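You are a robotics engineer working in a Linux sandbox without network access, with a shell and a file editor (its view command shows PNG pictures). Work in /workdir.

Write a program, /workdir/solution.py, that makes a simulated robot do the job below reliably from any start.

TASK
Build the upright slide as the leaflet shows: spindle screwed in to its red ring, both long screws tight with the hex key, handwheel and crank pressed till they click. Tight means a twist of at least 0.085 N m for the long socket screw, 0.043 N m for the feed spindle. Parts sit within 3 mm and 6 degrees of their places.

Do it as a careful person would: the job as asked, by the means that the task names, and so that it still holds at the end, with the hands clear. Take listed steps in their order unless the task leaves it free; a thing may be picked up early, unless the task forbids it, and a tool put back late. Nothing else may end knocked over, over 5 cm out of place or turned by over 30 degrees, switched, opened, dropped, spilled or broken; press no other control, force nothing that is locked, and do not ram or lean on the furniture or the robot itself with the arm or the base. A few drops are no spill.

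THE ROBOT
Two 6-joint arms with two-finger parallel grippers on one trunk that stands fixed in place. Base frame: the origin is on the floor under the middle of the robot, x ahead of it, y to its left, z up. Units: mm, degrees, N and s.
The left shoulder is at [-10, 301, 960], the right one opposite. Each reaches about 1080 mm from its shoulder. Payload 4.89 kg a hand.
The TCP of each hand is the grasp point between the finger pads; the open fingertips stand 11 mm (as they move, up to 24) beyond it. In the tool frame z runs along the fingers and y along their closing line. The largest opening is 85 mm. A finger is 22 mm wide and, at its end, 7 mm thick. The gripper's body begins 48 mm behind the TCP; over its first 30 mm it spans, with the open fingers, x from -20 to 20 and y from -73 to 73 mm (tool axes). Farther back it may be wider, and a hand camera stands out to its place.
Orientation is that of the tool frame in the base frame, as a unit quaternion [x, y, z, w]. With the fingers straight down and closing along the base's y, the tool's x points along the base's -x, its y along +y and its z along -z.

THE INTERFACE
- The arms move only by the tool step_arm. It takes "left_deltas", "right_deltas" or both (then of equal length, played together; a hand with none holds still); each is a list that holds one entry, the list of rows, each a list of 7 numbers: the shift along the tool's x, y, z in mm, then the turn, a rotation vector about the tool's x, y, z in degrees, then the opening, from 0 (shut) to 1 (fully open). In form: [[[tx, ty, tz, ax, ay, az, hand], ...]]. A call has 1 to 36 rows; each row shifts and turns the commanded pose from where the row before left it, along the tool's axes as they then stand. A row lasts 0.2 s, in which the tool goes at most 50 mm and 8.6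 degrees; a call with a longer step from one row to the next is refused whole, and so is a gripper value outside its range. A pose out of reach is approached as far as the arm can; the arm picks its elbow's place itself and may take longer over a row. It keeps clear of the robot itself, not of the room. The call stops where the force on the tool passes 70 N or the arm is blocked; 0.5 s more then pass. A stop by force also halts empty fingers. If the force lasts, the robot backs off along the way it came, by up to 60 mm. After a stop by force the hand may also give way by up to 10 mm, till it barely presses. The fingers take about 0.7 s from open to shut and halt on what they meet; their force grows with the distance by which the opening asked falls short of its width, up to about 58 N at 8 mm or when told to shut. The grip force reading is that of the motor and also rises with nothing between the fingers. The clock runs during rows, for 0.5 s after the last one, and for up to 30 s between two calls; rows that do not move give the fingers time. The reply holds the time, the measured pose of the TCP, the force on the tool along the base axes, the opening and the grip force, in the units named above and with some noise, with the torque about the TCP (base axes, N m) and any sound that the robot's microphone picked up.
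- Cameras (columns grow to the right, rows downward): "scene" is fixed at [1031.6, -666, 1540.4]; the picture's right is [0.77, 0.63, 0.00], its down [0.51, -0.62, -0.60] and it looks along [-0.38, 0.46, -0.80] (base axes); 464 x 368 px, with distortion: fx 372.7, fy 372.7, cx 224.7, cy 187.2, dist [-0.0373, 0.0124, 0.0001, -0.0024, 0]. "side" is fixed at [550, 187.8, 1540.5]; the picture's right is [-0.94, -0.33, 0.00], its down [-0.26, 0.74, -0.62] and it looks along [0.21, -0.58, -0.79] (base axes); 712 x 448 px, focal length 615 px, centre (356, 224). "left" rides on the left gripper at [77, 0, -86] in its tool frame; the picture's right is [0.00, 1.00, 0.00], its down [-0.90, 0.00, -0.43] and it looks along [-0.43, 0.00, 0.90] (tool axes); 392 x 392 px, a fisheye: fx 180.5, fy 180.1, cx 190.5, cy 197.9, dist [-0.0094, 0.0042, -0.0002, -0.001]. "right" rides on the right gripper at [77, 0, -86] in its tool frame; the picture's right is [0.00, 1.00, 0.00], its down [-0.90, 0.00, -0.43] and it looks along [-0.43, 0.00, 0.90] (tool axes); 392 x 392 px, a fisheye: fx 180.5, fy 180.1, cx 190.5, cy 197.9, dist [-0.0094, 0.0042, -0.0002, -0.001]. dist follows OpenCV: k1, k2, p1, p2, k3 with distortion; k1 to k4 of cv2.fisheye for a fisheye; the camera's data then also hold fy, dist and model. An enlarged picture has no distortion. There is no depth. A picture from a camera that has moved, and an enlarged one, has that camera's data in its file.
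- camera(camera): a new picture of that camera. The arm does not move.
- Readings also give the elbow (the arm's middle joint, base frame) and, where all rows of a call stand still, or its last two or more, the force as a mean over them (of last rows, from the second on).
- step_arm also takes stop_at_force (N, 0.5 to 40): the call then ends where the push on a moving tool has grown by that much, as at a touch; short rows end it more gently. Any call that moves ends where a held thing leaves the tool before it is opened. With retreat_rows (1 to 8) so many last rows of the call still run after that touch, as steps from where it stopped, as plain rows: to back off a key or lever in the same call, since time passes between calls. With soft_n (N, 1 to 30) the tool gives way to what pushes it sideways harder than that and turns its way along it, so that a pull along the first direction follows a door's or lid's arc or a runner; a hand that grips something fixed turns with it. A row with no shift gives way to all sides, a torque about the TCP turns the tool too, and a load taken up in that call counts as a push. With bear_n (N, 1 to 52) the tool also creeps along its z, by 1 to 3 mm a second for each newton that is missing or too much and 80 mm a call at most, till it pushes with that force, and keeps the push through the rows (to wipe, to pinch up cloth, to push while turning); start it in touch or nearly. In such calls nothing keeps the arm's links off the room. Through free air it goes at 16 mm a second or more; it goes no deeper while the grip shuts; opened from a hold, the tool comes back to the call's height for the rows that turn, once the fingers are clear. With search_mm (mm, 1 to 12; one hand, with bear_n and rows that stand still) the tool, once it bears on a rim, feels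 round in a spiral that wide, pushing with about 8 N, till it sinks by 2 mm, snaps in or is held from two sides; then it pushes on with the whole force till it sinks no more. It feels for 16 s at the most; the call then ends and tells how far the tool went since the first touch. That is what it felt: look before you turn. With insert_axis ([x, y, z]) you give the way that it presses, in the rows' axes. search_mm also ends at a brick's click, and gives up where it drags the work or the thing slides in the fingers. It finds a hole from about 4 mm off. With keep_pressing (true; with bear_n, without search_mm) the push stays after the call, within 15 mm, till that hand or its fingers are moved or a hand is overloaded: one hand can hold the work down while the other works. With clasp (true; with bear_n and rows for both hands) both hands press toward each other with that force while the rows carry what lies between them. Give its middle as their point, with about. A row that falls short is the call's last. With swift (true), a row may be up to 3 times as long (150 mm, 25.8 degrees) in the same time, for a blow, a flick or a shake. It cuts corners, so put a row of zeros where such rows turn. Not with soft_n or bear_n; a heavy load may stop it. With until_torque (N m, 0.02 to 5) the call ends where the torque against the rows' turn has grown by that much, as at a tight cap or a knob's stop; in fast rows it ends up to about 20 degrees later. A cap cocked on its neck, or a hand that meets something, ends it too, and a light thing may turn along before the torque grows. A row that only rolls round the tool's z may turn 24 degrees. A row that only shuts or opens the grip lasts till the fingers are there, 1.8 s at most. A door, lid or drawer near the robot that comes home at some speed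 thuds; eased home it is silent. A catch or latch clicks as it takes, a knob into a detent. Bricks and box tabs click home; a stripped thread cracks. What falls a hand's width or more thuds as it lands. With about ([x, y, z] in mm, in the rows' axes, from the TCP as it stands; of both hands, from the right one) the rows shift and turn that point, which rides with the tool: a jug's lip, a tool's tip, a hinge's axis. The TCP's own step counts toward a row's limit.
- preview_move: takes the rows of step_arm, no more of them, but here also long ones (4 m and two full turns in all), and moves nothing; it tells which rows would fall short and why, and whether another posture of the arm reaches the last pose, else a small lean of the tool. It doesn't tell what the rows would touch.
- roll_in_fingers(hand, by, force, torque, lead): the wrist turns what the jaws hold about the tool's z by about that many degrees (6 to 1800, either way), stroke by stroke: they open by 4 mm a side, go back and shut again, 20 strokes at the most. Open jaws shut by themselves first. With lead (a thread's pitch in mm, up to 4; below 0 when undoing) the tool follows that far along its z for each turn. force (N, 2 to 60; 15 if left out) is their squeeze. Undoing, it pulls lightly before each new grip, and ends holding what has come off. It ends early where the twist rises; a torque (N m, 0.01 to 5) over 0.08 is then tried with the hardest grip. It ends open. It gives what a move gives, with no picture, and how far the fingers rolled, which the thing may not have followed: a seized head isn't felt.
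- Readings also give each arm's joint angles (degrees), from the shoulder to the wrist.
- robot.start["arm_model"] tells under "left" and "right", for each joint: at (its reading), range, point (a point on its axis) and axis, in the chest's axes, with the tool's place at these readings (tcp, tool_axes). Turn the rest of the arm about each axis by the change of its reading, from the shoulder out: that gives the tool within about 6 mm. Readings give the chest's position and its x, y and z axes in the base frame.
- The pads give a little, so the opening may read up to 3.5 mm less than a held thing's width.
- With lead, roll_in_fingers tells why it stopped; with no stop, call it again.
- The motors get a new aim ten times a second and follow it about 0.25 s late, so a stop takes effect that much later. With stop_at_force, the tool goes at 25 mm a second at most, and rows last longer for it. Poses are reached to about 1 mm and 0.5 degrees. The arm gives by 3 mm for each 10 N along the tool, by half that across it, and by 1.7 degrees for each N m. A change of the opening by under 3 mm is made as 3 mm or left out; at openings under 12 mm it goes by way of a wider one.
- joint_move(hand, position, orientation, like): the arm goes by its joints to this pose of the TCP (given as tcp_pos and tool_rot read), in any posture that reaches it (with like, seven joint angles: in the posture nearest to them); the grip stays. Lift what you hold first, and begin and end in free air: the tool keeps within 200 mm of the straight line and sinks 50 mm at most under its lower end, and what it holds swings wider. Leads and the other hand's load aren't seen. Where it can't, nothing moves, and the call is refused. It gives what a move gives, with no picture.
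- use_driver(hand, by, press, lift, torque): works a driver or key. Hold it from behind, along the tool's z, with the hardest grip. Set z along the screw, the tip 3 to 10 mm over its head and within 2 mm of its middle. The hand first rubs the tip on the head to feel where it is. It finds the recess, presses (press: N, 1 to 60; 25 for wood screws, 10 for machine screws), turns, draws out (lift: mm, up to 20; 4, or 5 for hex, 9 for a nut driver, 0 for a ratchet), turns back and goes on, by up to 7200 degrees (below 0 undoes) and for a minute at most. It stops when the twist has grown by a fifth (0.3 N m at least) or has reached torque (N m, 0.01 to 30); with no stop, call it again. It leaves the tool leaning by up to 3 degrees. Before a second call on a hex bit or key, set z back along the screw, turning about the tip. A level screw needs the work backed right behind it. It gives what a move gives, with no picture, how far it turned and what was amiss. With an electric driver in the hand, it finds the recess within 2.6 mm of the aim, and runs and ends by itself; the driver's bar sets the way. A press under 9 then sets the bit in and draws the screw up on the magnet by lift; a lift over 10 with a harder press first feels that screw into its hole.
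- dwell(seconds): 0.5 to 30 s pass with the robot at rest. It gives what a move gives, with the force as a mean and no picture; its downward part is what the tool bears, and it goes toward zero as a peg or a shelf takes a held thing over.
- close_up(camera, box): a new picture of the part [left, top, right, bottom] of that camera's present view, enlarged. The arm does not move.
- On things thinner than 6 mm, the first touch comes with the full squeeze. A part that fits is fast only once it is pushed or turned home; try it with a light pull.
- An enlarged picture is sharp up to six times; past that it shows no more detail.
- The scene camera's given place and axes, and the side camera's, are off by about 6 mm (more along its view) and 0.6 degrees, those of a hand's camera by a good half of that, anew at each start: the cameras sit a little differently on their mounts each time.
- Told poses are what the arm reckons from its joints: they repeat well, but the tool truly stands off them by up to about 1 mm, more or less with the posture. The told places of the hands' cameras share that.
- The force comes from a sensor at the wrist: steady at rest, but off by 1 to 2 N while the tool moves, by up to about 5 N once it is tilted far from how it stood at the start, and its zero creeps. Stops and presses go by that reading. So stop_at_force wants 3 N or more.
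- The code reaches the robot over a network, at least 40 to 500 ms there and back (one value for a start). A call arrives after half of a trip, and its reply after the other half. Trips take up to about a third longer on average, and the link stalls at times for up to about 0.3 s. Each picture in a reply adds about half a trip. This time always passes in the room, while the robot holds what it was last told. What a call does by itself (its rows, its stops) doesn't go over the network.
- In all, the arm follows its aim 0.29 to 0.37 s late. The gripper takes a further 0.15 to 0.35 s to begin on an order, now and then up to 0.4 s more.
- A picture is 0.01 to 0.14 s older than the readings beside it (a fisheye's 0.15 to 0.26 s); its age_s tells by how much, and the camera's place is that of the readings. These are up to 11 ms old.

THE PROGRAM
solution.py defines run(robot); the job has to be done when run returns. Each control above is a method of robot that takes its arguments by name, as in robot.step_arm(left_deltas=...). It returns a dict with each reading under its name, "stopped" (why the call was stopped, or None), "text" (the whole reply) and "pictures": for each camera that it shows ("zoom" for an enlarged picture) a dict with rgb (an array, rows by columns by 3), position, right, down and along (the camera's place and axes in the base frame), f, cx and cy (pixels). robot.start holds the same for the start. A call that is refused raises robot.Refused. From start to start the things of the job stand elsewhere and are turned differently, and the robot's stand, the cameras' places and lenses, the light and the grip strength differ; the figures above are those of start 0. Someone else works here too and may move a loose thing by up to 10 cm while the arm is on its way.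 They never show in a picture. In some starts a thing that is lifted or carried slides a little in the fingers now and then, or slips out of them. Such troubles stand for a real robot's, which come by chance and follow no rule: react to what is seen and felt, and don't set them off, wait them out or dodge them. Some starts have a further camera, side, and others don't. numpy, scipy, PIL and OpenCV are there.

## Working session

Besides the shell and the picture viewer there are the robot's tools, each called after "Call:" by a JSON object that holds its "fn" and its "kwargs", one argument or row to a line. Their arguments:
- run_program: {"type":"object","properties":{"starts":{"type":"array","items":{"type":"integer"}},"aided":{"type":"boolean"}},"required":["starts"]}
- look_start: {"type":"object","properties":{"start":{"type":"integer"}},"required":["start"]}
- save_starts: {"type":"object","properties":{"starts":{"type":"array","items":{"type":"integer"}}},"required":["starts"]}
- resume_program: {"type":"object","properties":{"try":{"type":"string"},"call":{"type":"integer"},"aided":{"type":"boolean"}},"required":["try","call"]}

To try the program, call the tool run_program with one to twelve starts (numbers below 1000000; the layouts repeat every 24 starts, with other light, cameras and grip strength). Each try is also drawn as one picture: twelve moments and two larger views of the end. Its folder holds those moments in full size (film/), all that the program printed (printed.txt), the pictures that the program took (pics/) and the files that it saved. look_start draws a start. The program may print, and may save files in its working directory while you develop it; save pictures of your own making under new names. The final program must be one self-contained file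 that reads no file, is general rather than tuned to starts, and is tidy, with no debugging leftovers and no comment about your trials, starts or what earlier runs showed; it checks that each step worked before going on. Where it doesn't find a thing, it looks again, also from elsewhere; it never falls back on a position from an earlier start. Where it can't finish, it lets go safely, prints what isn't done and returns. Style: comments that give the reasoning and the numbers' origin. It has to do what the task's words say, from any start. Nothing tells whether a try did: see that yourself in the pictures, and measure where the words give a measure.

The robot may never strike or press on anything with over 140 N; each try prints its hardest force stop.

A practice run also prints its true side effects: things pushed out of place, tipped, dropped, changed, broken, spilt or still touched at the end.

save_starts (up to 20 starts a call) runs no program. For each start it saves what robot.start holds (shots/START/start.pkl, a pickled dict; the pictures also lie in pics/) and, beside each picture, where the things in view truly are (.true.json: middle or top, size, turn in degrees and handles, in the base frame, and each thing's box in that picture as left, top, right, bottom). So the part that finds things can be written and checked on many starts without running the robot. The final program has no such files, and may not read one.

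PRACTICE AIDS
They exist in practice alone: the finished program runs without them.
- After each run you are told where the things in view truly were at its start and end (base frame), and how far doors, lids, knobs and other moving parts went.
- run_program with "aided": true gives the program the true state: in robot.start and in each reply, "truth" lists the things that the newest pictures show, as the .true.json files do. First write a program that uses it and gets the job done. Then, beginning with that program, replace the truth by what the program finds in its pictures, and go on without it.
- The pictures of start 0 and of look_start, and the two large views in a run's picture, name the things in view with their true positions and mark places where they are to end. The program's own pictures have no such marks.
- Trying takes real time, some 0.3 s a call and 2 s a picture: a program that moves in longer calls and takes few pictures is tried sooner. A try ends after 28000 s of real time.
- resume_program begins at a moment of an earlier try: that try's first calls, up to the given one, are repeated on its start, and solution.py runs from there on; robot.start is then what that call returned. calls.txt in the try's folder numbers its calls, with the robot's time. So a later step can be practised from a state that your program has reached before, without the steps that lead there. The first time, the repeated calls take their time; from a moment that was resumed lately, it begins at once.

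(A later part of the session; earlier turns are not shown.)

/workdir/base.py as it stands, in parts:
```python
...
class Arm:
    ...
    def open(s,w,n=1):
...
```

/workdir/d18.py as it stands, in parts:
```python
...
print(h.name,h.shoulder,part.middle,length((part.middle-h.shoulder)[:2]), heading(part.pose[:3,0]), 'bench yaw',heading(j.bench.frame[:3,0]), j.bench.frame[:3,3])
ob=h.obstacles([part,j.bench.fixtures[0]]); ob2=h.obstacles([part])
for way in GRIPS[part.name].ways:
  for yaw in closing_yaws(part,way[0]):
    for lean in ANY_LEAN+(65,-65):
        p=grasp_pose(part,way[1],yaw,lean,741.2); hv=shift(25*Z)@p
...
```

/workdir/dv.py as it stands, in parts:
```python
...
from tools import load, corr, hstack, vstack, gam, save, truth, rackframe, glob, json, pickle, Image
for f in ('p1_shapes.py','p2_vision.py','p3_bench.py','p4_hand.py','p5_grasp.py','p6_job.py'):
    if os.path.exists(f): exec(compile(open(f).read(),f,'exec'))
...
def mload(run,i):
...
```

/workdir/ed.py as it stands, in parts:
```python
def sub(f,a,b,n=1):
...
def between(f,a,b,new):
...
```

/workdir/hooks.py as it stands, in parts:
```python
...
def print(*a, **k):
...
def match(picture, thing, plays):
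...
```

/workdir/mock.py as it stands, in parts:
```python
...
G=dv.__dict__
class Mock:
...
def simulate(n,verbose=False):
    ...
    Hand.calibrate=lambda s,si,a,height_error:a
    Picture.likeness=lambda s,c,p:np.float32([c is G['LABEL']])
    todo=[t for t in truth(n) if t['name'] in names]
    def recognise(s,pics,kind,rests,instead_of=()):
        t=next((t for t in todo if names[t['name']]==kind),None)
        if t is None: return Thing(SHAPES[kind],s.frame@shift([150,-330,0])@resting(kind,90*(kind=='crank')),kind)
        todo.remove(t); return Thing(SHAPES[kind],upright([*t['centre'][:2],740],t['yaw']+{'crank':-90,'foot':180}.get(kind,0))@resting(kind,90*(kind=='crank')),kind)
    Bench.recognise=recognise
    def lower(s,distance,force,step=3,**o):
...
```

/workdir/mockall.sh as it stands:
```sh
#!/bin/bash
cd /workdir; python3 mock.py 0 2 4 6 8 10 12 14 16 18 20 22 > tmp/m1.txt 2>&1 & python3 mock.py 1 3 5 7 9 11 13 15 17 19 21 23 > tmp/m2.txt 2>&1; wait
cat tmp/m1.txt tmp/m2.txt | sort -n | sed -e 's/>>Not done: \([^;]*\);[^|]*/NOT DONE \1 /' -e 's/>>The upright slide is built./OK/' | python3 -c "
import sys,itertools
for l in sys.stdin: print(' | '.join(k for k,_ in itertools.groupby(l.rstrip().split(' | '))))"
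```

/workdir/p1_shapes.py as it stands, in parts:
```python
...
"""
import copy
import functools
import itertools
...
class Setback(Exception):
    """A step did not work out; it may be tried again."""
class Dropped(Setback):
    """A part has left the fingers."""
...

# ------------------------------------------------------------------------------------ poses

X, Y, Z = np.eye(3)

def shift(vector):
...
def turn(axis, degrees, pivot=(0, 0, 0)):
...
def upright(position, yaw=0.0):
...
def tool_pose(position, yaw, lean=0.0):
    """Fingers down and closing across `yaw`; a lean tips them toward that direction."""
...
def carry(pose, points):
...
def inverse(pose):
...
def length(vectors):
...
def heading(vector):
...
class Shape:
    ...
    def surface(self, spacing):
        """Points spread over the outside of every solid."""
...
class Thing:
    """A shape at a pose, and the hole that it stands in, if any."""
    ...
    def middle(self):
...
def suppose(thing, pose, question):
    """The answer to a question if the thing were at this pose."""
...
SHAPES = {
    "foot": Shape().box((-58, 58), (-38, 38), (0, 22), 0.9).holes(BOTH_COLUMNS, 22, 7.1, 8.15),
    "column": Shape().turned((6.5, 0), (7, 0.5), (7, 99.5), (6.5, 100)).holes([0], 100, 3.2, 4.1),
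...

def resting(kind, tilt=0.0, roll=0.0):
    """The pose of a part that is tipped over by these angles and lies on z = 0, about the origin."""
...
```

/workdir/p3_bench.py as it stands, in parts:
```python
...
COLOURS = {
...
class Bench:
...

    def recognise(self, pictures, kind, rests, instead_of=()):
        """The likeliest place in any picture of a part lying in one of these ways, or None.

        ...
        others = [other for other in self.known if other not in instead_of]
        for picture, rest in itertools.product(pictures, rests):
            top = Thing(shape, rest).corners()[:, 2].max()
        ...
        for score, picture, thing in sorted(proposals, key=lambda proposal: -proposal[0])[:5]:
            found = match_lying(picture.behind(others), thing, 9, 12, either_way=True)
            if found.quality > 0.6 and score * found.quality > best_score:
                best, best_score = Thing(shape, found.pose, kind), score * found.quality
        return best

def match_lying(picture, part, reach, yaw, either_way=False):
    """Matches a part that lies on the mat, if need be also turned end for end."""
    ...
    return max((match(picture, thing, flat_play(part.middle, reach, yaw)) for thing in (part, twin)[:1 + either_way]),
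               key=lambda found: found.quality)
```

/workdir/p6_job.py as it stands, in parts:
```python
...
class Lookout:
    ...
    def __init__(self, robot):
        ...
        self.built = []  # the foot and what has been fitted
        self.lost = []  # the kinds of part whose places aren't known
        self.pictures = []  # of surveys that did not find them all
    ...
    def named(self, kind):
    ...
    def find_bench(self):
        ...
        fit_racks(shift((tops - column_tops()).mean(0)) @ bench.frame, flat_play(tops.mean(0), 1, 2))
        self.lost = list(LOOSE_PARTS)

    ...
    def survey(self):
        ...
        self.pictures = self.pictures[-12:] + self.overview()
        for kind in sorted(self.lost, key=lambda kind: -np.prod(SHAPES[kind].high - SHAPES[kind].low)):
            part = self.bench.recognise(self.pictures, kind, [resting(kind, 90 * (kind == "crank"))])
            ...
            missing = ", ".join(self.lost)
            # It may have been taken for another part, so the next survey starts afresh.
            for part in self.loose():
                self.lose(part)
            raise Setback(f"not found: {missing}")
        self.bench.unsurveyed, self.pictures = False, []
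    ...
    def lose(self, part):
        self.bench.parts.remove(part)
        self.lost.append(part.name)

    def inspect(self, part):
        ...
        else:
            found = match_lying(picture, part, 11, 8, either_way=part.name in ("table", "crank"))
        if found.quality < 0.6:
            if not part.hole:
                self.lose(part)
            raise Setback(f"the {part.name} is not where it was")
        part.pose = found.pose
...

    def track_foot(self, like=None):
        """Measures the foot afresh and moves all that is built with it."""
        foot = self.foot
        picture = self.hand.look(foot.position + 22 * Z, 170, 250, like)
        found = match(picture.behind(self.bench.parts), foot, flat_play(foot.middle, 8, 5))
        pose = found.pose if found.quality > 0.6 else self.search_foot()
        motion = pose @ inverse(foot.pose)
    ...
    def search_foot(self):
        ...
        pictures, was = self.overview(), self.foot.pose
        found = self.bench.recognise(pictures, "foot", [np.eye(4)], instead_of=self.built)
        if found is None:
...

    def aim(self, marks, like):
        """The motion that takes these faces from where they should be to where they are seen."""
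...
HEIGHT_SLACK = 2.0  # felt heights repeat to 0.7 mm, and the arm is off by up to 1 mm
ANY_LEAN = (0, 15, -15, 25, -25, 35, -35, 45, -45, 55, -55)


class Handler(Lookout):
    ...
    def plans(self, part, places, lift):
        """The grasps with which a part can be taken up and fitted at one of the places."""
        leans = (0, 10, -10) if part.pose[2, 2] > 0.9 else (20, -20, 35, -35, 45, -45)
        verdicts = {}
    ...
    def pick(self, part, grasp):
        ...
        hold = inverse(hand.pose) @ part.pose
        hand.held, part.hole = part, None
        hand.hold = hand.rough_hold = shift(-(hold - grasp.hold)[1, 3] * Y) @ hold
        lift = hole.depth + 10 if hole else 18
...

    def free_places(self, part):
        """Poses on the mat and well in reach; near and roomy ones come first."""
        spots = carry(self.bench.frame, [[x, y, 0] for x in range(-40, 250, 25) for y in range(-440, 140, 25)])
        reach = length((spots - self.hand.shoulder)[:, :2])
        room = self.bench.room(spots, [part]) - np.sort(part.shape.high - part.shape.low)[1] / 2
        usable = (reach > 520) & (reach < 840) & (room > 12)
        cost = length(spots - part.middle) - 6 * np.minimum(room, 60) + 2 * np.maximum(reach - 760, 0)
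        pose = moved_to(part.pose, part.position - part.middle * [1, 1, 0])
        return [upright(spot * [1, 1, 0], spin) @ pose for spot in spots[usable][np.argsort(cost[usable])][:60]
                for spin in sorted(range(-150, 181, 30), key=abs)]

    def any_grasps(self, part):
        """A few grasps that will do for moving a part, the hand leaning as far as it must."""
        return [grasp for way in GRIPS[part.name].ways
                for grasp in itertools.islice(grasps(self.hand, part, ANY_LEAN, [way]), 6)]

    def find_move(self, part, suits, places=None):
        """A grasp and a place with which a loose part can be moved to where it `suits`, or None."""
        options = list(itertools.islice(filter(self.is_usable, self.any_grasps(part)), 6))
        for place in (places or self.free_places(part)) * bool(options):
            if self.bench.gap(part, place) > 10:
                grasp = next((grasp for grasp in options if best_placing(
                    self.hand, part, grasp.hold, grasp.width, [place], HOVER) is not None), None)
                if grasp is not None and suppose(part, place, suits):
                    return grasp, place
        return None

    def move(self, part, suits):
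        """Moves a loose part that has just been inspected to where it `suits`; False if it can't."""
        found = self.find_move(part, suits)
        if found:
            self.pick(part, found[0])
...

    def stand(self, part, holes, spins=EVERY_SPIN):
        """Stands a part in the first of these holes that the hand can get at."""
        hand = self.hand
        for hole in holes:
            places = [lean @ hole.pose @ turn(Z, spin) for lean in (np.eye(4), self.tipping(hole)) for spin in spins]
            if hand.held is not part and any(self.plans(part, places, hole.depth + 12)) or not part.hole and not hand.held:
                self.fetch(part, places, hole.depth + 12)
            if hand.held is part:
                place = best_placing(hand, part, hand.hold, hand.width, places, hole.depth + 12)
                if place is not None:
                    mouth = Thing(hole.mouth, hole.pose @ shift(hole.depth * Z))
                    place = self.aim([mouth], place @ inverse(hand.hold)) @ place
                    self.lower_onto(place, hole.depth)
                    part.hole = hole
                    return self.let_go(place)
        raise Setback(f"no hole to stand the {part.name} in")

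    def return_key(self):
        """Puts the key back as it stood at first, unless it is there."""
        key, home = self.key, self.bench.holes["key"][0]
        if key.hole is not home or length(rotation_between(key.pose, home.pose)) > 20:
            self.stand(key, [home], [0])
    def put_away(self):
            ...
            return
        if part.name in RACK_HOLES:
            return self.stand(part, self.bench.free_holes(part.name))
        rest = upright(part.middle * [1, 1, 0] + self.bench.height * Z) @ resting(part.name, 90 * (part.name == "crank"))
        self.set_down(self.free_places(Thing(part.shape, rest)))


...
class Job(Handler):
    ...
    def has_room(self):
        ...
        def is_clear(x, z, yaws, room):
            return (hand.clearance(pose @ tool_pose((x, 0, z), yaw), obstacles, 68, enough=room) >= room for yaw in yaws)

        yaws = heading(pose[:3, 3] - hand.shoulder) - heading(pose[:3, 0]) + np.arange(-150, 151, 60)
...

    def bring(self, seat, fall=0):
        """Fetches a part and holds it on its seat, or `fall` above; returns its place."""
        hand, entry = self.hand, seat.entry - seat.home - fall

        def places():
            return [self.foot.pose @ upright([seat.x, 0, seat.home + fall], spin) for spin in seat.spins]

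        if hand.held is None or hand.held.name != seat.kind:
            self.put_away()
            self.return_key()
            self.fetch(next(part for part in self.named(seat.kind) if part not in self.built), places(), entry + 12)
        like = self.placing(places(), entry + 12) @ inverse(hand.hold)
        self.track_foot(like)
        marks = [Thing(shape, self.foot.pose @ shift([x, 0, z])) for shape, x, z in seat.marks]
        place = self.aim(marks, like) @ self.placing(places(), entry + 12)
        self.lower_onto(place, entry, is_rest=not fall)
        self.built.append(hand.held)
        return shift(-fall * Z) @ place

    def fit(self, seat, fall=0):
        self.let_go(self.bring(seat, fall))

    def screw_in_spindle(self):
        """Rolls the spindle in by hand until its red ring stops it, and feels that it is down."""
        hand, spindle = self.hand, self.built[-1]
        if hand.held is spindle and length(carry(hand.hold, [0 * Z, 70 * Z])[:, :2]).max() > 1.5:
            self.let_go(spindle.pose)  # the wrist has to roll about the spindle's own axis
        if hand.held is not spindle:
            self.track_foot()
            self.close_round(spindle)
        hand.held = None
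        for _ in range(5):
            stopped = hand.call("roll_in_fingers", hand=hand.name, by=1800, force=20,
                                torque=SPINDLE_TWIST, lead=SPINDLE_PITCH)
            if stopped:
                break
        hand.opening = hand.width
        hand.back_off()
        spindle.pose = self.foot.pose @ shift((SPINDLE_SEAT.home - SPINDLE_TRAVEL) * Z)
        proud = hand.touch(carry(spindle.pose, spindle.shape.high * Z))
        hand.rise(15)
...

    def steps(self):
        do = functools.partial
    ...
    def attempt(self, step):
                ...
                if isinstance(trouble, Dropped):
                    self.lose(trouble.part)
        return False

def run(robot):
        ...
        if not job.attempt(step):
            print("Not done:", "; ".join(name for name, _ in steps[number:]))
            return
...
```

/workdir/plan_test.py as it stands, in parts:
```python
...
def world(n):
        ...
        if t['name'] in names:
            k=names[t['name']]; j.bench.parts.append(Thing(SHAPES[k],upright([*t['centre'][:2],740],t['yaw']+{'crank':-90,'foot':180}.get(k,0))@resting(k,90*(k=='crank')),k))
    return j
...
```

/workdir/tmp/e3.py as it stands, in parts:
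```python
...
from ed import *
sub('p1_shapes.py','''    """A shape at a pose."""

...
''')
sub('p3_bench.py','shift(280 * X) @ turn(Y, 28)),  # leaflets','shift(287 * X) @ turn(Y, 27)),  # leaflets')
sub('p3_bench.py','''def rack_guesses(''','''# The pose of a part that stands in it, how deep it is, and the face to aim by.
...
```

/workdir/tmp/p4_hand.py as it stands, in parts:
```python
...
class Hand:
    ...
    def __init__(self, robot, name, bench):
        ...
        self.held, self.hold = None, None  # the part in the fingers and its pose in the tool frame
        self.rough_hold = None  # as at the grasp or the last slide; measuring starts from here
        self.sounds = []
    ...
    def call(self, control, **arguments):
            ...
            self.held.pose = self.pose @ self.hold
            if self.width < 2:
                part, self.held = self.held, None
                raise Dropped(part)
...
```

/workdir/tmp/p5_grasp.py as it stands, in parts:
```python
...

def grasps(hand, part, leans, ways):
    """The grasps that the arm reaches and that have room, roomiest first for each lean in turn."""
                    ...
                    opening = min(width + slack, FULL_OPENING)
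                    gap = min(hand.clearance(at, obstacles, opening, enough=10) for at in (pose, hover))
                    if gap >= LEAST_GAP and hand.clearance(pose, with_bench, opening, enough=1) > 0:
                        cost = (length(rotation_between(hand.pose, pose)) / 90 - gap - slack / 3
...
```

```bash
cd /workdir && grep -n "relocate\|pick\|attempt\|look" runs/025_start45/log.txt | cut -c1-200 | head -12; head -c 600 runs/025_start45/calls.txt; grep -n "2214.9" -B8 runs/025_start45/log.txt | cut -c1-330 | tail -12; ls runs/025_start45 | grep -v "^m[0-9]"
```

```text
1:[  10.9|  4] look tilt 0 dist 270 f 312 cpu 0.2
3:[  13.2|  6] look tilt 0 dist 170 f 659 cpu 0.0
4:[  15.4|  8] look tilt 0 dist 260 f 832 cpu 0.0
5:[  17.5| 10] look tilt 22 dist 190 f 957 cpu 0.0
6:[  19.8| 12] look tilt 22 dist 190 f 615 cpu 0.0
7:[  23.3| 14] look tilt 28 dist 169 f 609 cpu 0.1
8:[  27.1| 16] look tilt 35 dist 170 f 845 cpu 0.1
9:[  31.6| 18] look tilt 0 dist 170 f 706 cpu 0.1
10:[  38.2| 20] look tilt 1 dist 170 f 639 cpu 0.1
16:[  47.4| 25] attempt ('=======', 'find_bench', [], True) cpu 2.8
18:[  75.3| 40] look tilt 0 dist 230 f 410 cpu 0.1
22:[  91.1| 47] pick ('foot', '[ 824.05 -578.65  757.67] z[-0.26  0.04 -0.97] yaw -8', 85, 'w', 76.1, 'hold', '[-5.39  0.   16.93] z[ 0.26 -0.   -0.97] yaw -180') cpu 0.0
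1 4.7 s step_arm
2 6.6 s step_arm
3 10.9 s step_arm
4 11.0 s close_up
5 13.2 s step_arm
6 13.2 s close_up
7 15.4 s step_arm
8 15.4 s close_up
9 17.5 s step_arm
10 17.6 s close_up
11 19.8 s step_arm
12 19.8 s close_up
13 23.3 s step_arm
14 23.4 s close_up
15 27.1 s step_arm
16 27.1 s close_up
17 31.6 s step_arm
18 31.6 s close_up
19 38.2 s step_arm
20 38.2 s close_up
21 39.6 s step_arm
22 41.5 s step_arm
23 43.3 s step_arm
24 46.5 s step_arm
25 47.4 s step_arm
26 48.8 s step_arm
27 50.8 s step_arm
28 50.9 s close_up
29 53.3 s step_arm
30 53.4 s close_up
31 56.0 s step_arm
32 56.1 s close_up
33 332-[2094.7|483] measure_hold (True, '[  0.46  -1.1  102.  ] z[-0.03  0.01 -1.  ] yaw -89') cpu 0.4
333-[2102.1|487]   settle [-0.78 -1.23 -5.66] 0.42 [ 0.14  0.54 -0.07] 0.43 [-0.26 -1.28 -1.16] 0.42 [-0.41 -0.67  0.04] 0.10 [-0.41 -0.57 -0.16] 0.07
334-[2164.8|488]     use_driver {'by': 3000, 'press': 10, 'lift': 5, 'torque': 0.15} [792.3, -547.6, 963.9] F [0.4, -0.9, 0.9] T [0.15, 0.03, 0.03] w 67.9 the bit has found no recess the right forearm leant on something, up to 33 N hardest press of base, trunk or arm so far: 43 N turned: 0.0
335-[2168.7|491]   match110 measure_hold key q0.84 [-0.01 -0.12  0.12  0.76 -0.31  0.01] [ 793.79 -550.09  881.03] truth blue hex key [-4.23  1.4   2.42] tilt 3
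336-[2168.7|491]   match111 measure_hold key q0.88 [-0.18 -0.06  0.15  2.8  -1.79  1.66] [ 791.87 -549.68  879.53] truth blue hex key [-4.15  1.38  3.98] tilt 3
337-[2168.7|491] measure_hold (True, '[  1.45  -0.78 101.97] z[-0.04  0.01 -1.  ] yaw -89') cpu 0.4
338-[2176.1|495]   settle [ 0.07 -1.29 -5.18] 0.68 [-1.14 -2.65 -1.9 ] 0.32 [-0.74 -2.35 -0.6 ] 0.32 [-0.82 -1.75 -0.3 ] 0.51 [-0.9  -1.09  0.68] 0.27
339-[2211.2|496]     use_driver {'by': 3000, 'press': 10, 'lift': 5, 'torque': 0.15} [793.1, -545.2, 970.0] F [0.9, -1.2, 6.2] T [0.11, -0.05, 0.03] w 67.9 the bit has found no recess the right forearm leant on something, up to 74 N hardest press of base, trunk or arm so far: 73 N turned: 0.0
340:[2214.9|498]     step_arm {} [792.1, -549.3, 979.1] F [0.2, -0.7, -0.2] T [0.11, 0.02, 0.02] w 67.9 stopped in row 9 (right hand): the arm was blocked (forearm on somethi the right forearm leant on something, up to 77 N hardest press of base, trunk or arm so far: 73 N stops so far: 1
341:[2214.9|498] ##   setback: a move was stopped in row 9 (right hand): the arm was blocked (forearm on something outside); the commanded pose is now the measured one
calls.txt
film
film.png
log.txt
pics
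printed.txt
solution.py
```

View /workdir/runs/025_start45/film.png

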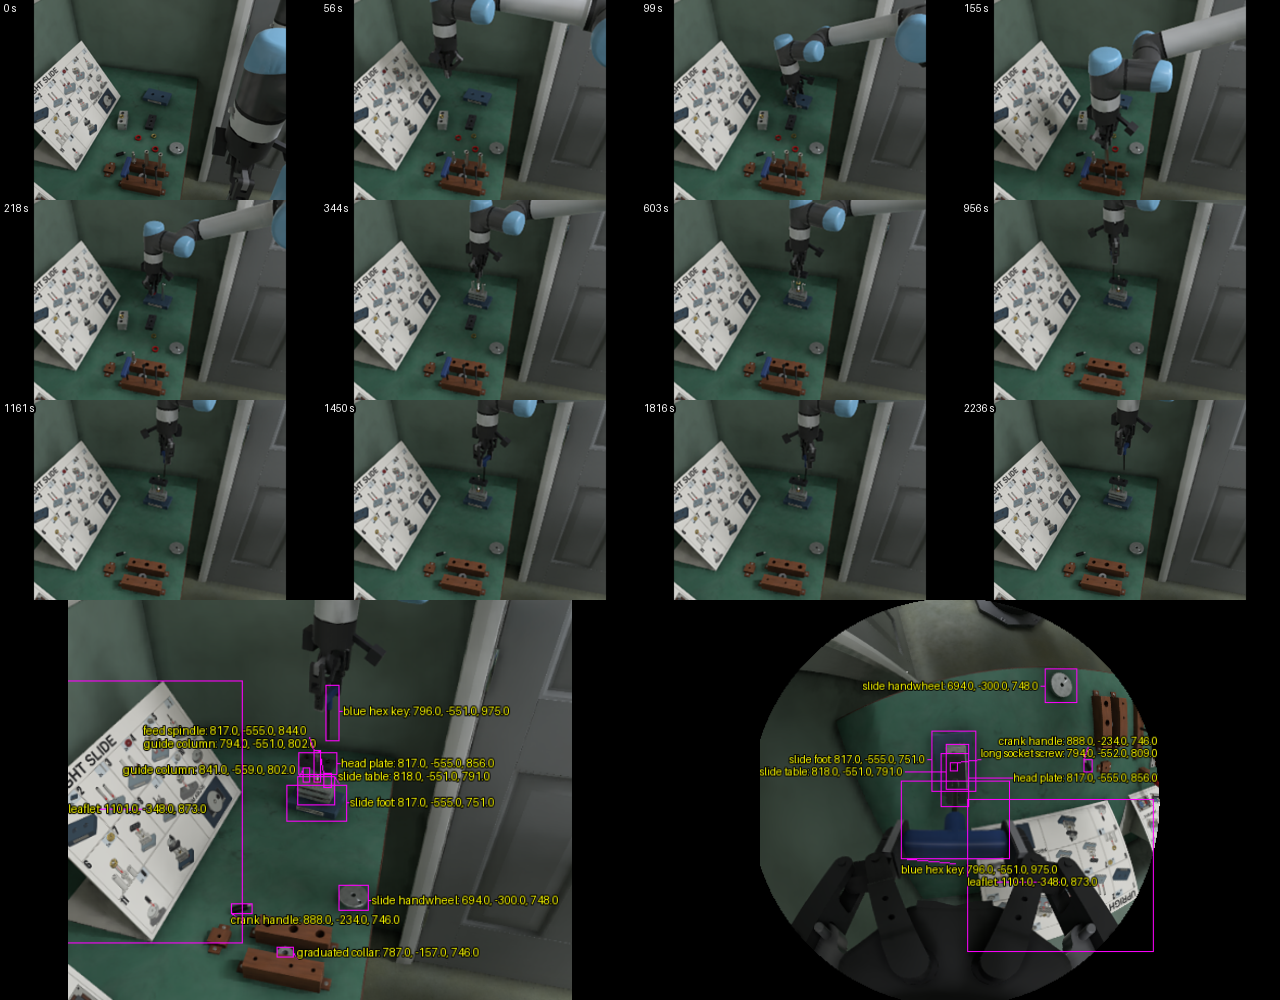

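```bash
cd /workdir && cat > d21.py <<'E'
from plan_test import *
j=world(21); h=j.hand; ob=h.obstacles()
for p in ([792.3,-547.6,963.9],[793.1,-545.2,970],[792,-549,979],[798,-552,1022],[841,-559,960],[794,-551,870]):
    print(p,h.arm_gap(tool_pose(p,0),ob,60))
E
python3 d21.py; sed -i 's/^ob=h.obstacles/j.bench.parts=[p for p in j.bench.parts if p.name not in sys.argv[3:]]\nob=h.obstacles/' d18.py; sed -i 's/for lean in ANY_LEAN+(65,-65)/for lean in range(-70,71,5)/' d18.py; python3 d18.py 18 table column;  python3 d18.py 18 table column key; python3 d18.py 18 table column key spindle screw
```

```text
[792.3, -547.6, 963.9] 9.143669544120357
[793.1, -545.2, 970] 11.020260180981083
[792, -549, 979] 8.118502567726793
[798, -552, 1022] 7.563142115723224
[841, -559, 960] 14.40556177751867
[794, -551, 870] 7.486858911854995
right [  60. -420.  960.] [1015.   37.  761.] 1058.8035747956276 124.0 bench yaw 0.0 [785. -90. 740.]
76 214 -50 arm -0.1 key hover arm 17.5 hand 2.9 key bench 14
76 214 -45 arm 10.4 screw hover arm 16.4 hand 11.8 3 bench 14
76 34 45 arm 10.4 screw hover arm 16.4 hand 0.4 1 bench 14
76 34 50 arm -0.1 key hover arm 17.5 hand -5.2 1 bench 14
76 34 55 arm -12.4 key hover arm 5.3 hand -6.5 1 bench 5.0
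76 34 60 arm -25.4 1 hover arm -8.1 hand -7.2 1 bench -6.1
76 34 65 arm -49.1 1 hover arm -24.9 hand -7.4 1 bench -17.1
76 34 70 arm -48.4 1 hover arm -46.7 hand -7.1 1 bench -19.5
right [  60. -420.  960.] [1015.   37.  761.] 1058.8035747956276 124.0 bench yaw 0.0 [785. -90. 740.]
76 214 -50 arm 12.1 screw hover arm 17.5 hand 11.7 3 bench 14
76 214 -45 arm 10.4 screw hover arm 16.4 hand 11.8 3 bench 14
76 34 45 arm 10.4 screw hover arm 16.4 hand 0.4 1 bench 14
76 34 50 arm 12.1 screw hover arm 17.5 hand -5.2 1 bench 14
76 34 55 arm -1.3 1 hover arm 19.7 hand -6.5 1 bench 5.0
76 34 60 arm -25.4 1 hover arm -0.4 hand -7.2 1 bench -6.1
76 34 65 arm -49.1 1 hover arm -24.9 hand -7.4 1 bench -17.1
76 34 70 arm -48.4 1 hover arm -46.7 hand -7.1 1 bench -19.5
right [  60. -420.  960.] [1015.   37.  761.] 1058.8035747956276 124.0 bench yaw 0.0 [785. -90. 740.]
76 214 -50 arm 22.4 1 hover arm 47.4 hand 11.7 3 bench 14
76 214 -45 arm 45.4 1 hover arm 60 hand 11.8 3 bench 14
76 34 45 arm 45.4 1 hover arm 60 hand 0.4 1 bench 14
76 34 50 arm 22.4 1 hover arm 47.4 hand -5.2 1 bench 14
76 34 55 arm -1.3 1 hover arm 23.7 hand -6.5 1 bench 5.0
76 34 60 arm -25.4 1 hover arm -0.4 hand -7.2 1 bench -6.1
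76 34 65 arm -49.1 1 hover arm -24.9 hand -7.4 1 bench -17.1
76 34 70 arm -48.4 1 hover arm -46.7 hand -7.1 1 bench -19.5
```

```bash
cd /workdir && cat ed.py && cp p*_*.py tmp/ && cat > e1.py <<'E'
from ed import *
# ---- rests
between('p1_shapes.py','def resting(kind','@@END','') if False else None
s=open('p1_shapes.py').read(); i=s.index('def resting(kind')
s=s[:i].rstrip('\n')+'''
# The ways in which a part that need not stay upright can lie, as a tilt and a roll about its own
# axis.  All but the first come only of a fall.
LYING = {"table": [(0, 0), (90, 90), (90, -90)], "head plate": [(0, 0), (90, 90)], "key": [(90, 90)],
         "column": [(90, 0)], "spindle": [(90, 0)], "screw": [(89, 0)], "crank": [(90, 0)]}


def rests(kind):
    """The poses in which a part can lie on z = 0, about the origin."""
    shape = SHAPES[kind]
    poses = [turn(Y, tilt) @ turn(Z, roll) for tilt, roll in LYING.get(kind, [(0, 0)])]
    return [shift([*-Thing(shape, pose).middle[:2], -carry(pose, shape.surface(2))[:, 2].min()]) @ pose
            for pose in poses]
'''
open('p1_shapes.py','w').write(s)
# ---- bench
sub('p3_bench.py','''    def recognise(self, pictures, kind, rests, instead_of=()):
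        """The likeliest place in any picture of a part lying in one of these ways, or None.''','''    def recognise(self, pictures, kind, ways, instead_of=()):
        """The likeliest pose in any picture of a part that lies in one of these ways, or None.''')
sub('p3_bench.py','itertools.product(pictures, rests)','itertools.product(pictures, ways)')
sub('p3_bench.py','best, best_score = Thing(shape, found.pose, kind), score * found.quality','best, best_score = found.pose, score * found.quality')
sub('p3_bench.py','match_lying(picture.behind(others), thing, 9, 12, either_way=True)','match_lying(picture.behind(others), thing, 9, 12)')
between('p3_bench.py','def match_lying(','               key=lambda found: found.quality)','''def match_lying(picture, part, reach, yaw):
    """Matches a part that lies on the mat, both ways round if its ends differ."""
    is_upright = part.pose[2, 2] > 0.99
    if is_upright and part.name in ROUND_PARTS:
        return match(picture, part, flat_play(part.middle, reach))
    twins = [Thing(part.shape, turn(Z, 180, part.middle) @ part.pose)] * (part.name == "table" or not is_upright)
    return max((match(picture, thing, flat_play(part.middle, reach, yaw)) for thing in (part, *twins)),
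''')
E
sed -n 1,20p ed.py >/dev/null
```

```text
def sub(f,a,b,n=1):
    s=open(f).read(); assert s.count(a)>=1,(f,a); open(f,'w').write(s.replace(a,b) if n==0 else s.replace(a,b,n))
def between(f,a,b,new):
    s=open(f).read(); i=s.index(a); j=s.index(b,i+1) if b else len(s); open(f,'w').write(s[:i]+new+s[j:])
```

```bash
cd /workdir && cat dv.py && sed -i '/^between(.p1_shapes/d' e1.py && cat >> e1.py <<'E'
# ---- hand
sub('p4_hand.py','''            if self.width < 2:
''','''            if self.width < self.held_width / 2:
''')
sub('p4_hand.py','''        self.rough_hold = None  # as at''','''        self.held_width = None
        self.rough_hold = None  # as at''')
# ---- grasps
sub('p5_grasp.py','def grasps(hand, part, leans, ways):','def grasps(hand, part, leans, ways, margin=ARM_MARGIN):')
sub('p5_grasp.py','''                    gap = min(hand.clearance(at, obstacles, opening, enough=10) for at in (pose, hover))
                    if gap >= LEAST_GAP and hand.clearance(pose, with_bench, opening, enough=1) > 0:''','''                    gap = min(hand.clearance(at, obstacles, opening, None, 10, margin) for at in (pose, hover))
                    if gap >= LEAST_GAP and hand.clearance(pose, with_bench, opening, None, 1, margin) > 0:''')
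# ---- job
f='p6_job.py'
sub(f,"self.lost = []  # the kinds of part whose places aren't known","self.lost = []  # the parts whose places aren't known")
sub(f,"self.lost = list(LOOSE_PARTS)","self.lost = [Thing(SHAPES[kind], None, kind) for kind in LOOSE_PARTS]")
between(f,"        for kind in sorted(self.lost, key","            # It may have been taken",'''        for part in sorted(self.lost, key=lambda part: -np.prod(part.shape.high - part.shape.low)):
            ways = rests(part.name) if self.setbacks else rests(part.name)[:1]
            pose = self.bench.recognise(self.pictures, part.name, ways)
            if pose is not None:
                part.pose, part.hole = pose, None
            if pose is not None or part.hole:  # what is not on the mat may be in its hole after all
                self.lost.remove(part)
                self.bench.parts.append(part)
        if self.lost:
            missing = ", ".join(part.name for part in self.lost)
''')
sub(f,"self.lost.append(part.name)","self.lost.append(part)")
sub(f,'''match_lying(picture, part, 11, 8, either_way=part.name in ("table", "crank"))''','match_lying(picture, part, 11, 8)')
sub(f,'''            if not part.hole:
                self.lose(part)
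''','''            self.lose(part)
''')
between(f,'''        found = self.bench.recognise(pictures, "foot"''','    def aim(','''        pose = self.bench.recognise(pictures, "foot", rests("foot"), instead_of=self.built)
        self.bench.unsurveyed = False
        if pose is None:
            raise Setback("the foot is not to be found")
        return pose if pose[:3, 0] @ was[:3, 0] > 0 else pose @ turn(Z, 180)

''')
sub(f,'''        hand.held, part.hole = part, None
''','''        hand.held, hand.held_width, part.hole = part, hand.width, None
''')
sub(f,'''                    self.lose(trouble.part)
''','''                    # It is looked for where it came from first, and then all over the mat.
                    trouble.part.pose, trouble.part.hole = self.origin
''')
E
python3 e1.py && sed -n 275,300p p6_job.py
```

```text
"""offline helpers: exec the parts, overlays"""
import sys, time, os
import tools
from tools import load, corr, hstack, vstack, gam, save, truth, rackframe, glob, json, pickle, Image
for f in ('p1_shapes.py','p2_vision.py','p3_bench.py','p4_hand.py','p5_grasp.py','p6_job.py'):
    if os.path.exists(f): exec(compile(open(f).read(),f,'exec'))
def overlay(pic,shape,pose,scale=1.5,g=0.7,text=None,crop=False):
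    o=Outline(pic,shape,pose,[Play(X,1)],np.zeros(1))
    im=cv2.resize(gam(np.asarray(pic.lens['rgb']),g),None,fx=scale,fy=scale,interpolation=cv2.INTER_CUBIC)
    if len(o.points):
        px,n,_=o.at(np.zeros(1)); st=pic.edge_strength(px,n,1)
        q=(px+0.5)*scale-0.5
        for p,s in zip(q,st):
            cv2.circle(im,tuple(np.round(p).astype(int)),0 if scale<2.5 else 1,(255,255,0) if s>0.25 else (255,0,255),-1)
        if crop:
            lo=np.maximum(q.min(0)-25,0).astype(int); hi=(q.max(0)+25).astype(int); im=im[lo[1]:hi[1],lo[0]:hi[0]].copy()
    if text: cv2.putText(im,text,(3,12),0,0.42,(255,255,255))
    return im
def tile(ims,cols): return vstack([hstack(ims[i:i+cols]) for i in range(0,len(ims),cols)])
def mshape(v):
    s=Shape(); s.__dict__.update(v); return s
def mload(run,i):
    m=pickle.load(open(f'runs/{run}/m{i:03d}.pkl','rb'))
    pic=Picture(m['lens'],m['pose'],m['tool'],[Thing(mshape(s),p) for s,p in m['blockers']])
    return m,pic,Thing(mshape(m['shape']),m['start'],m['name']),[Play(*p) for p in m['plays']]
def overlay(pic,thing,scale=1.5,g=0.7,text=None,crop=False):
    o=Outline(pic,thing,[Play(X,1)],np.zeros(1))
    im=cv2.resize(gam(np.asarray(pic.lens['rgb']),g),None,fx=scale,fy=scale,interpolation=cv2.INTER_CUBIC)
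    if len(o.points):
        px,n,_=o.at(np.zeros(1)); st=pic.edge_strength(px,n,1); q=(px+0.5)*scale-0.5
        for p,s in zip(q,st): cv2.circle(im,tuple(np.round(p).astype(int)),0 if scale<2.5 else 1,(255,255,0) if s>0.25 else (255,0,255),-1)
        if crop:
            lo=np.maximum(q.min(0)-25,0).astype(int); hi=(q.max(0)+25).astype(int); im=im[lo[1]:hi[1],lo[0]:hi[0]].copy()
    if text: cv2.putText(im,text,(3,12),0,0.42,(255,255,255))
    return im
np.set_printoptions(precision=2,suppress=True,linewidth=200)

    def any_grasps(self, part):
        """A few grasps that will do for moving a part, the hand leaning as far as it must."""
        return [grasp for way in GRIPS[part.name].ways
                for grasp in itertools.islice(grasps(self.hand, part, ANY_LEAN, [way]), 6)]

    def find_move(self, part, suits, places=None):
        """A grasp and a place with which a loose part can be moved to where it `suits`, or None."""
        options = list(itertools.islice(filter(self.is_usable, self.any_grasps(part)), 6))
        for place in (places or self.free_places(part)) * bool(options):
            if self.bench.gap(part, place) > 10:
                grasp = next((grasp for grasp in options if best_placing(
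                    self.hand, part, grasp.hold, grasp.width, [place], HOVER) is not None), None)
                if grasp is not None and suppose(part, place, suits):
                    return grasp, place
        return None

    def move(self, part, suits):
        """Moves a loose part that has just been inspected to where it `suits`; False if it can't."""
        found = self.find_move(part, suits)
        if found:
            self.pick(part, found[0])
            self.set_down([found[1]])
        return bool(found)

    def relocate(self, part, suits):
```

```bash
cd /workdir && grep -h "track_foot\|attempt" runs/025_start0/log.txt runs/028_start0/log.txt | cut -c1-150
```

```text
[  48.5| 27] attempt ('=======', 'find_bench', [], True) cpu 2.8
[  82.5| 44] attempt ('=======', 'ready_foot', [], True) cpu 9.2
[ 102.3| 56]   match5 track_foot foot q1.00 [ 0.04  0.26 -0.42] [ 835.07 -300.2   739.44] truth slide foot [0.93 0.2  0.56] tilt 0
[ 120.7| 68] attempt ('=======', 'fit', [('column', -24.0)], True) cpu 1.6
[ 140.1| 80]   match10 track_foot foot q0.99 [ 0.06 -0.35  0.02] [ 834.72 -300.18  739.44] truth slide foot [1.28 0.18 0.56] tilt 0
[ 158.0| 92] attempt ('=======', 'fit', [('column', 24.0)], True) cpu 1.5
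[ 179.3|106]   match15 track_foot foot q0.99 [-0.09  0.07 -0.09] [ 834.8  -300.27  739.44] truth slide foot [1.2  0.27 0.56] tilt 0
[ 206.1|120] attempt ('=======', 'fit', [('buffer ring', -24.0)], True) cpu 2.3
[ 227.4|134]   match22 track_foot foot q0.99 [0.05 0.04 0.28] [ 834.84 -299.99  739.44] truth slide foot [ 1.16 -0.01  0.56] tilt 0
[ 252.0|146] attempt ('=======', 'fit', [('buffer ring', 24.0)], True) cpu 1.7
[ 276.9|161]   match28 track_foot foot q0.99 [-0.04 -0.17 -0.05] [ 834.67 -300.04  739.44] truth slide foot [1.33 0.04 0.56] tilt 0
[ 302.2|173] attempt ('=======', 'fit', [('table', 0)], True) cpu 1.9
[ 328.0|189]   match34 track_foot foot q0.99 [0.03 0.13 0.12] [ 834.8  -299.93  739.44] truth slide foot [ 1.2  -0.07  0.56] tilt 0
[ 345.1|200] attempt ('=======', 'bring', [('spindle', 0)], True) cpu 1.7
[ 526.9|210] attempt ('=======', 'screw_in_spindle', [], True) cpu 0.3
[ 548.0|223]   match39 track_foot foot q0.99 [-0.07 -0.08 -0.22] [ 834.72 -300.15  739.44] truth slide foot [1.28 0.15 0.56] tilt 0
[ 565.4|231] attempt ('=======', 'fit', [('thrust ring', 0)], True) cpu 1.9
[ 593.2|249]   match45 track_foot foot q0.96 [-0.05 -0.14 -0.21] [ 834.57 -300.36  739.44] truth slide foot [1.43 0.36 0.56] tilt 0
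[ 614.2|261] attempt ('=======', 'fit', [('head plate', 0)], True) cpu 1.9
[ 636.1|274]   match51 track_foot foot q0.96 [0.09 0.16 0.2 ] [ 834.73 -300.16  739.44] truth slide foot [1.27 0.16 0.56] tilt 0
[ 668.9|288] attempt ('=======', 'fit', [('screw', -24.0)], True) cpu 1.8
[ 689.1|300]   match56 track_foot foot q0.96 [ 0.07 -0.04  0.37] [ 834.7  -299.79  739.44] truth slide foot [ 1.3  -0.21  0.56] tilt 0
[ 724.5|317] attempt ('=======', 'fit', [('screw', 24.0)], True) cpu 1.8
[ 747.6|330]   match61 track_foot foot q0.98 [ 0.01 -0.33 -0.45] [ 834.37 -300.24  739.44] truth slide foot [ 0.63 -0.76  0.56] tilt 0
[1215.8|380]   match79 track_foot foot q0.98 [-0.05  0.16 -0.03] [ 834.53 -300.27  739.44] truth slide foot [ 0.47 -0.73  0.56] tilt 0
[1657.2|431]   match93 track_foot foot q0.97 [ 0.02 -0.29  0.09] [ 834.24 -300.18  739.44] truth slide foot [ 0.76 -0.82  0.56] tilt 0
[2105.9|484]   match107 track_foot foot q0.97 [-0.02  0.18  0.03] [ 834.42 -300.16  739.44] truth slide foot [ 0.58 -0.84  0.56] tilt 0
[2442.4|535]   match121 track_foot foot q0.98 [ 0.54 -0.18  0.27] [ 834.25 -299.88  739.44] truth slide foot [ 0.75 -1.12  0.56] tilt 0
[2781.9|586]   match135 track_foot foot q0.98 [-0.05 -0.24 -0.33] [ 834.01 -300.21  739.44] truth slide foot [ 0.99 -0.79  0.56] tilt 0
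[3171.9|631] attempt ('=======', 'tighten', [('screw', -24.0)], False) cpu 23.8
[ 756.3|  3]   match1 track_foot foot q0.97 [ 0.09 -0.06 -0.03] [ 834.31 -300.27  739.44] truth slide foot [ 0.69 -0.73  0.56] tilt 0
[ 865.2| 53] attempt ('=======', 'tighten', [('screw', -24.0)], True) cpu 1.8
[ 869.7| 57]   match5 track_foot foot q0.86 [-2.75  4.48  6.04] [ 838.79 -294.22  739.44] truth slide foot [0.21 0.22 0.56] tilt 0
[ 966.7| 98] attempt ('=======', 'tighten', [('screw', 24.0)], True) cpu 1.5
[ 990.3|111] attempt ('=======', 'return_key', [], True) cpu 1.0
[1014.4|125]   match13 track_foot foot q0.87 [-3.18 -4.8  -5.06] [ 833.99 -299.29  739.44] truth slide foot [ 0.01 -0.71  0.56] tilt 0
[1028.7|133] attempt ('=======', 'fit', [('collar', 0)], True) cpu 3.1
[1056.7|149]   match19 track_foot foot q0.95 [ 0.15  0.21 -0.92] [ 834.2  -300.21  739.44] truth slide foot [-0.2   0.21  0.56] tilt 0
[1069.1|157] attempt ('=======', 'fit', [('handwheel', 0)], True) cpu 2.4
[1082.9|163] attempt ('=======', 'press', [], True) cpu 0.1
[1112.4|178]   match25 track_foot foot q0.86 [-0.33 -0.33  0.6 ] [ 833.87 -299.61  739.44] truth slide foot [ 0.13 -0.39  0.56] tilt 0
[1127.8|186] attempt ('=======', 'fit', [('crank', 19.0)], True) cpu 2.4
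[1141.2|192] attempt ('=======', 'press', [], True) cpu 0.1
[1141.2|192] attempt ('=======', 'return_key', [], True) cpu 0.0
[1143.1|193] attempt ('=======', 'clear_hands', [], True) cpu 0.0
```

```bash
cd /workdir && cat > t_seat.py <<'E'
from dv import *
import re
seats=[*COLUMN_SEATS,*RING_SEATS,TABLE_SEAT,SPINDLE_SEAT,THRUST_SEAT,PLATE_SEAT,*SCREW_SEATS]
for run in ('025_start0','025_start25','025_start26','025_start27','025_start45','025_start34'):
    ids=[]; k=0
    for l in open(f'runs/{run}/log.txt'):
        m=re.search(r'match(\d+) track_foot',l)
        if m and len(ids)==k: ids.append(int(m.group(1)))
        if "attempt" in l and ("'fit'" in l or "'bring'" in l): k+=1
    out=[]
    for k,seat in enumerate(seats):
        if k+1>=len(ids): break
        q=[]
        for i in ids[k:k+2]:
            m,pic,th,_=mload(run,i); F=m['found']
            part=Thing(SHAPES[seat.kind],F@shift([seat.x,0,seat.home-9*(seat.kind=='spindle')]))
            pic.blockers=pic.blockers[:2]+[Thing(SHAPES[s.kind],F@shift([s.x,0,s.home-9*(s.kind=='spindle')])) for s in seats[:k]]
            q.append(match(pic,part,flat_play(part.position,1)).quality)
        out.append(f'{seat.kind[:6]} {q[0]:.2f}>{q[1]:.2f}')
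    print(run,*out,sep=' | ')
E
python3 t_seat.py
```

```text
025_start0 | column 0.25>0.96 | column 0.24>0.97 | buffer 0.59>0.93 | buffer 0.64>0.99 | table 0.31>0.96 | spindl 0.70>0.80 | thrust 0.58>0.95 | head p 0.48>0.87 | screw 0.35>0.90 | screw 0.38>0.89
025_start25 | column 0.24>0.96 | column 0.25>0.93 | buffer 0.66>0.95 | buffer 0.64>0.98 | table 0.30>0.95 | spindl 0.68>0.75 | thrust 0.61>0.99 | head p 0.49>0.90
025_start26
025_start27
025_start45 | column 0.26>0.96 | column 0.22>0.95 | buffer 0.63>0.99 | buffer 0.58>0.97 | table 0.34>0.96 | spindl 0.75>0.75 | thrust 0.64>0.99 | head p 0.50>0.85 | screw 0.40>0.91 | screw 0.31>0.84
025_start34 | column 0.19>0.92 | column 0.24>0.95 | buffer 0.69>0.96 | buffer 0.63>0.98
```

```bash
cd /workdir && cat > e2.py <<'E'
from ed import *
f='p6_job.py'
between(f,"    def free_places(self, part):","    def move(self, part, suits):",'''    def free_places(self, part):
        """Poses on the mat and well in reach, the right way up; near and roomy ones come first."""
        spots = carry(self.bench.frame, [[x, y, 0] for x in range(-40, 250, 25) for y in range(-440, 140, 25)])
        reach = length((spots - self.hand.shoulder)[:, :2])
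        room = self.bench.room(spots, [part]) - np.sort(part.shape.high - part.shape.low)[1] / 2
        usable = (reach > 520) & (reach < 840) & (room > 12)
        cost = length(spots - part.middle) - 6 * np.minimum(room, 60) + 2 * np.maximum(reach - 760, 0)
        rest = rests(part.name)[0]
        yaw = heading(part.pose[:3, :3] @ rest[0, :3])
        return [upright(spot, yaw + spin) @ rest for spot in spots[usable][np.argsort(cost[usable])][:60]
                for spin in sorted(range(-150, 181, 30), key=abs)]

    def any_grasps(self, part):
        """Grasps that will do for moving a part; the hand leans and the arm comes as close as need be."""
        is_toppled = part.pose[2, 2] < rests(part.name)[0][2, 2] - 0.5
        for margin, way in itertools.product((ARM_MARGIN, ARM_MARGIN / 2), GRIPS[part.name].ways):
            yield from itertools.islice(grasps(self.hand, part, TIPPING_LEANS if is_toppled else ANY_LEAN,
                                               [way], margin), 6)

    def find_move(self, part, suits, places=None):
        """A grasp and a place with which a loose part can be moved to where it `suits`, or None."""
        options = list(itertools.islice(filter(self.is_usable, self.any_grasps(part)), 6))
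        for place in (places or self.free_places(part)) * bool(options):
            if self.bench.gap(part, place) > 10:
                grasp = next((grasp for grasp in options if best_placing(
                    self.hand, part, grasp.hold, grasp.width, [place], HOVER) is not None), None)
                if grasp is not None and suppose(part, place, suits):
                    return grasp, place
        return None

''')
sub(f,"ANY_LEAN = (0, 15, -15, 25, -25, 35, -35, 45, -45, 55, -55)\n",'''ANY_LEAN = (0, 15, -15, 25, -25, 35, -35, 45, -45, 55, -55)
TIPPING_LEANS = (20, -20, 35, -35, 45, -45)  # a part that lies is stood up by a quarter turn of the hand
''')
sub(f,"leans = (0, 10, -10) if part.pose[2, 2] > 0.9 else (20, -20, 35, -35, 45, -45)","leans = (0, 10, -10) if part.pose[2, 2] > 0.9 else TIPPING_LEANS")
between(f,"    def stand(self, part, holes","    def return_key(",'''    def stand(self, part, holes, spins=EVERY_SPIN):
        """Stands a part in the first of these holes that the hand can get at."""
        hand = self.hand
        for hole in holes:
            places = [lean @ hole.pose @ turn(Z, spin) for lean in (np.eye(4), self.tipping(hole)) for spin in spins]
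            lift = hole.depth + 12
            if hand.held is not part:
                if part.hole and not any(self.plans(part, places, lift)):
                    continue
                self.fetch(part, places, lift)
            place = best_placing(hand, part, hand.hold, hand.width, places, lift)
            if place is not None:
                mouth = Thing(hole.mouth, hole.pose @ shift(hole.depth * Z))
                place = self.aim([mouth], place @ inverse(hand.hold)) @ place
                self.origin = place, hole  # if it slips now, that is where it is likely to land
                self.lower_onto(place, hole.depth)
                part.hole = hole
                return self.let_go(place)
        raise Setback(f"no hole to stand the {part.name} in")

''')
between(f,"        if part.name in RACK_HOLES:\n            return self.stand","\n\n# ------------",'''        if part.name in RACK_HOLES:
            self.stand(part, self.bench.free_holes(part.name))
        else:
            self.set_down(self.free_places(part))
''')
between(f,"    def bring(self, seat, fall=0):","    def screw_in_spindle(",'''    def bring(self, seat, fall=0):
        """Fetches a part and holds it on its seat, or `fall` above; returns it and its place."""
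        hand, entry = self.hand, seat.entry - seat.home - fall

        def places():
            return [self.foot.pose @ upright([seat.x, 0, seat.home + fall], spin) for spin in seat.spins]

        if hand.held is None or hand.held.name != seat.kind:
            self.put_away()
            self.return_key()
            self.fetch(next(part for part in self.named(seat.kind) if part not in self.built), places(), entry + 12)
        part, like = hand.held, self.placing(places(), entry + 12) @ inverse(hand.hold)
        self.track_foot(like)
        marks = [Thing(shape, self.foot.pose @ shift([x, 0, z])) for shape, x, z in seat.marks]
        place = self.aim(marks, like) @ self.placing(places(), entry + 12)
        home = shift(-fall * Z) @ place
        try:
            self.lower_onto(place, entry, is_rest=not fall)
        except Dropped:
            part.pose = home
            if not self.is_seated(part):
                raise
        self.built.append(part)
        return part, home

    def fit(self, seat, fall=0):
        """Fits a part; one that could not be felt home is looked at afterward."""
        part, home = self.bring(seat, fall)
        if self.hand.held:
            self.let_go(home)
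        if fall and not self.is_seated(part):
            self.built.remove(part)
            raise Dropped(part)

    def is_seated(self, part):
        """Whether a picture of the slide shows the part where it should be."""
        picture = self.look_at_foot()
        if part.name == "buffer ring":  # half hidden by its column, but unmistakably red
            return picture.likeness(COLOURS[part.name], around(carry(part.pose, 8 * Z), 20)).max() > 0.4
        return match(picture, part, flat_play(part.position, 1)).quality > 0.75

''')
sub(f,'''    def track_foot(self, like=None):
        """Measures the foot afresh and moves all that is built with it."""
        foot = self.foot
        picture = self.hand.look(foot.position + 22 * Z, 170, 250, like)
        found = match(picture.behind(self.bench.parts), foot, flat_play(foot.middle, 8, 5))
''','''    def look_at_foot(self, like=None):
        return self.hand.look(self.foot.position + 22 * Z, 170, 250, like).behind(self.bench.parts)

    def track_foot(self, like=None):
        """Measures the foot afresh and moves all that is built with it."""
        foot = self.foot
        found = match(self.look_at_foot(like), foot, flat_play(foot.middle, 8, 5))
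''')
sub(f,'''            return (hand.clearance(pose @ tool_pose((x, 0, z), yaw), obstacles, 68, enough=room) >= room for yaw in yaws)
''','''            tools = (pose @ tool_pose((x, 0, z), yaw) for yaw in yaws)
            return (hand.clearance(tool, obstacles, 68, None, room, ARM_MARGIN + 8) >= room for tool in tools)
''')
sub(f,'''    def steps(self):''','''    def give_up(self):
        """Puts down what is held, if need be right below the hand, and takes the hand away."""
        hand = self.hand
        self.lost.clear()
        if hand is None or self.attempt(self.clear_hands):
            return
        with contextlib.suppress(Setback):
            if hand.held is not None:
                hand.lower(hand.pose[2, 3] - self.bench.height, force=6)
                self.let_go(hand.held.pose)
            hand.rise(100, stop_at_force=10)

    def steps(self):''')
sub(f,'''            print("Not done:"''','''            job.give_up()
            print("Not done:"''')
sub('p1_shapes.py','import copy\n','import contextlib\nimport copy\n')
sub('mock.py',"return Thing(SHAPES[kind],s.frame@shift([150,-330,0])@resting(kind,90*(kind=='crank')),kind)","return s.frame@shift([150,-330,0])@rests(kind)[0]")
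sub('mock.py',"return Thing(SHAPES[kind],upright([*t['centre'][:2],740],t['yaw']+{'crank':-90,'foot':180}.get(kind,0))@resting(kind,90*(kind=='crank')),kind)","return upright([*t['centre'][:2],740],t['yaw']+{'crank':-90,'foot':180}.get(kind,0))@G['rests'](kind)[0]")
sub('mock.py',"def recognise(s,pics,kind,rests,","def recognise(s,pics,kind,ways,")
sub('mock.py',"np.float32([c is G['LABEL']])","np.float32([c is not G['FOOT_FLANK']])")
sub('plan_test.py',"resting(k,90*(k=='crank'))","rests(k)[0]",0)
E
python3 e2.py && ./build.sh && ./mockall.sh
```

```text
Still running in the background as job /tmp/bash_jobs.1000/98642bb7911f (pid 6371).
```

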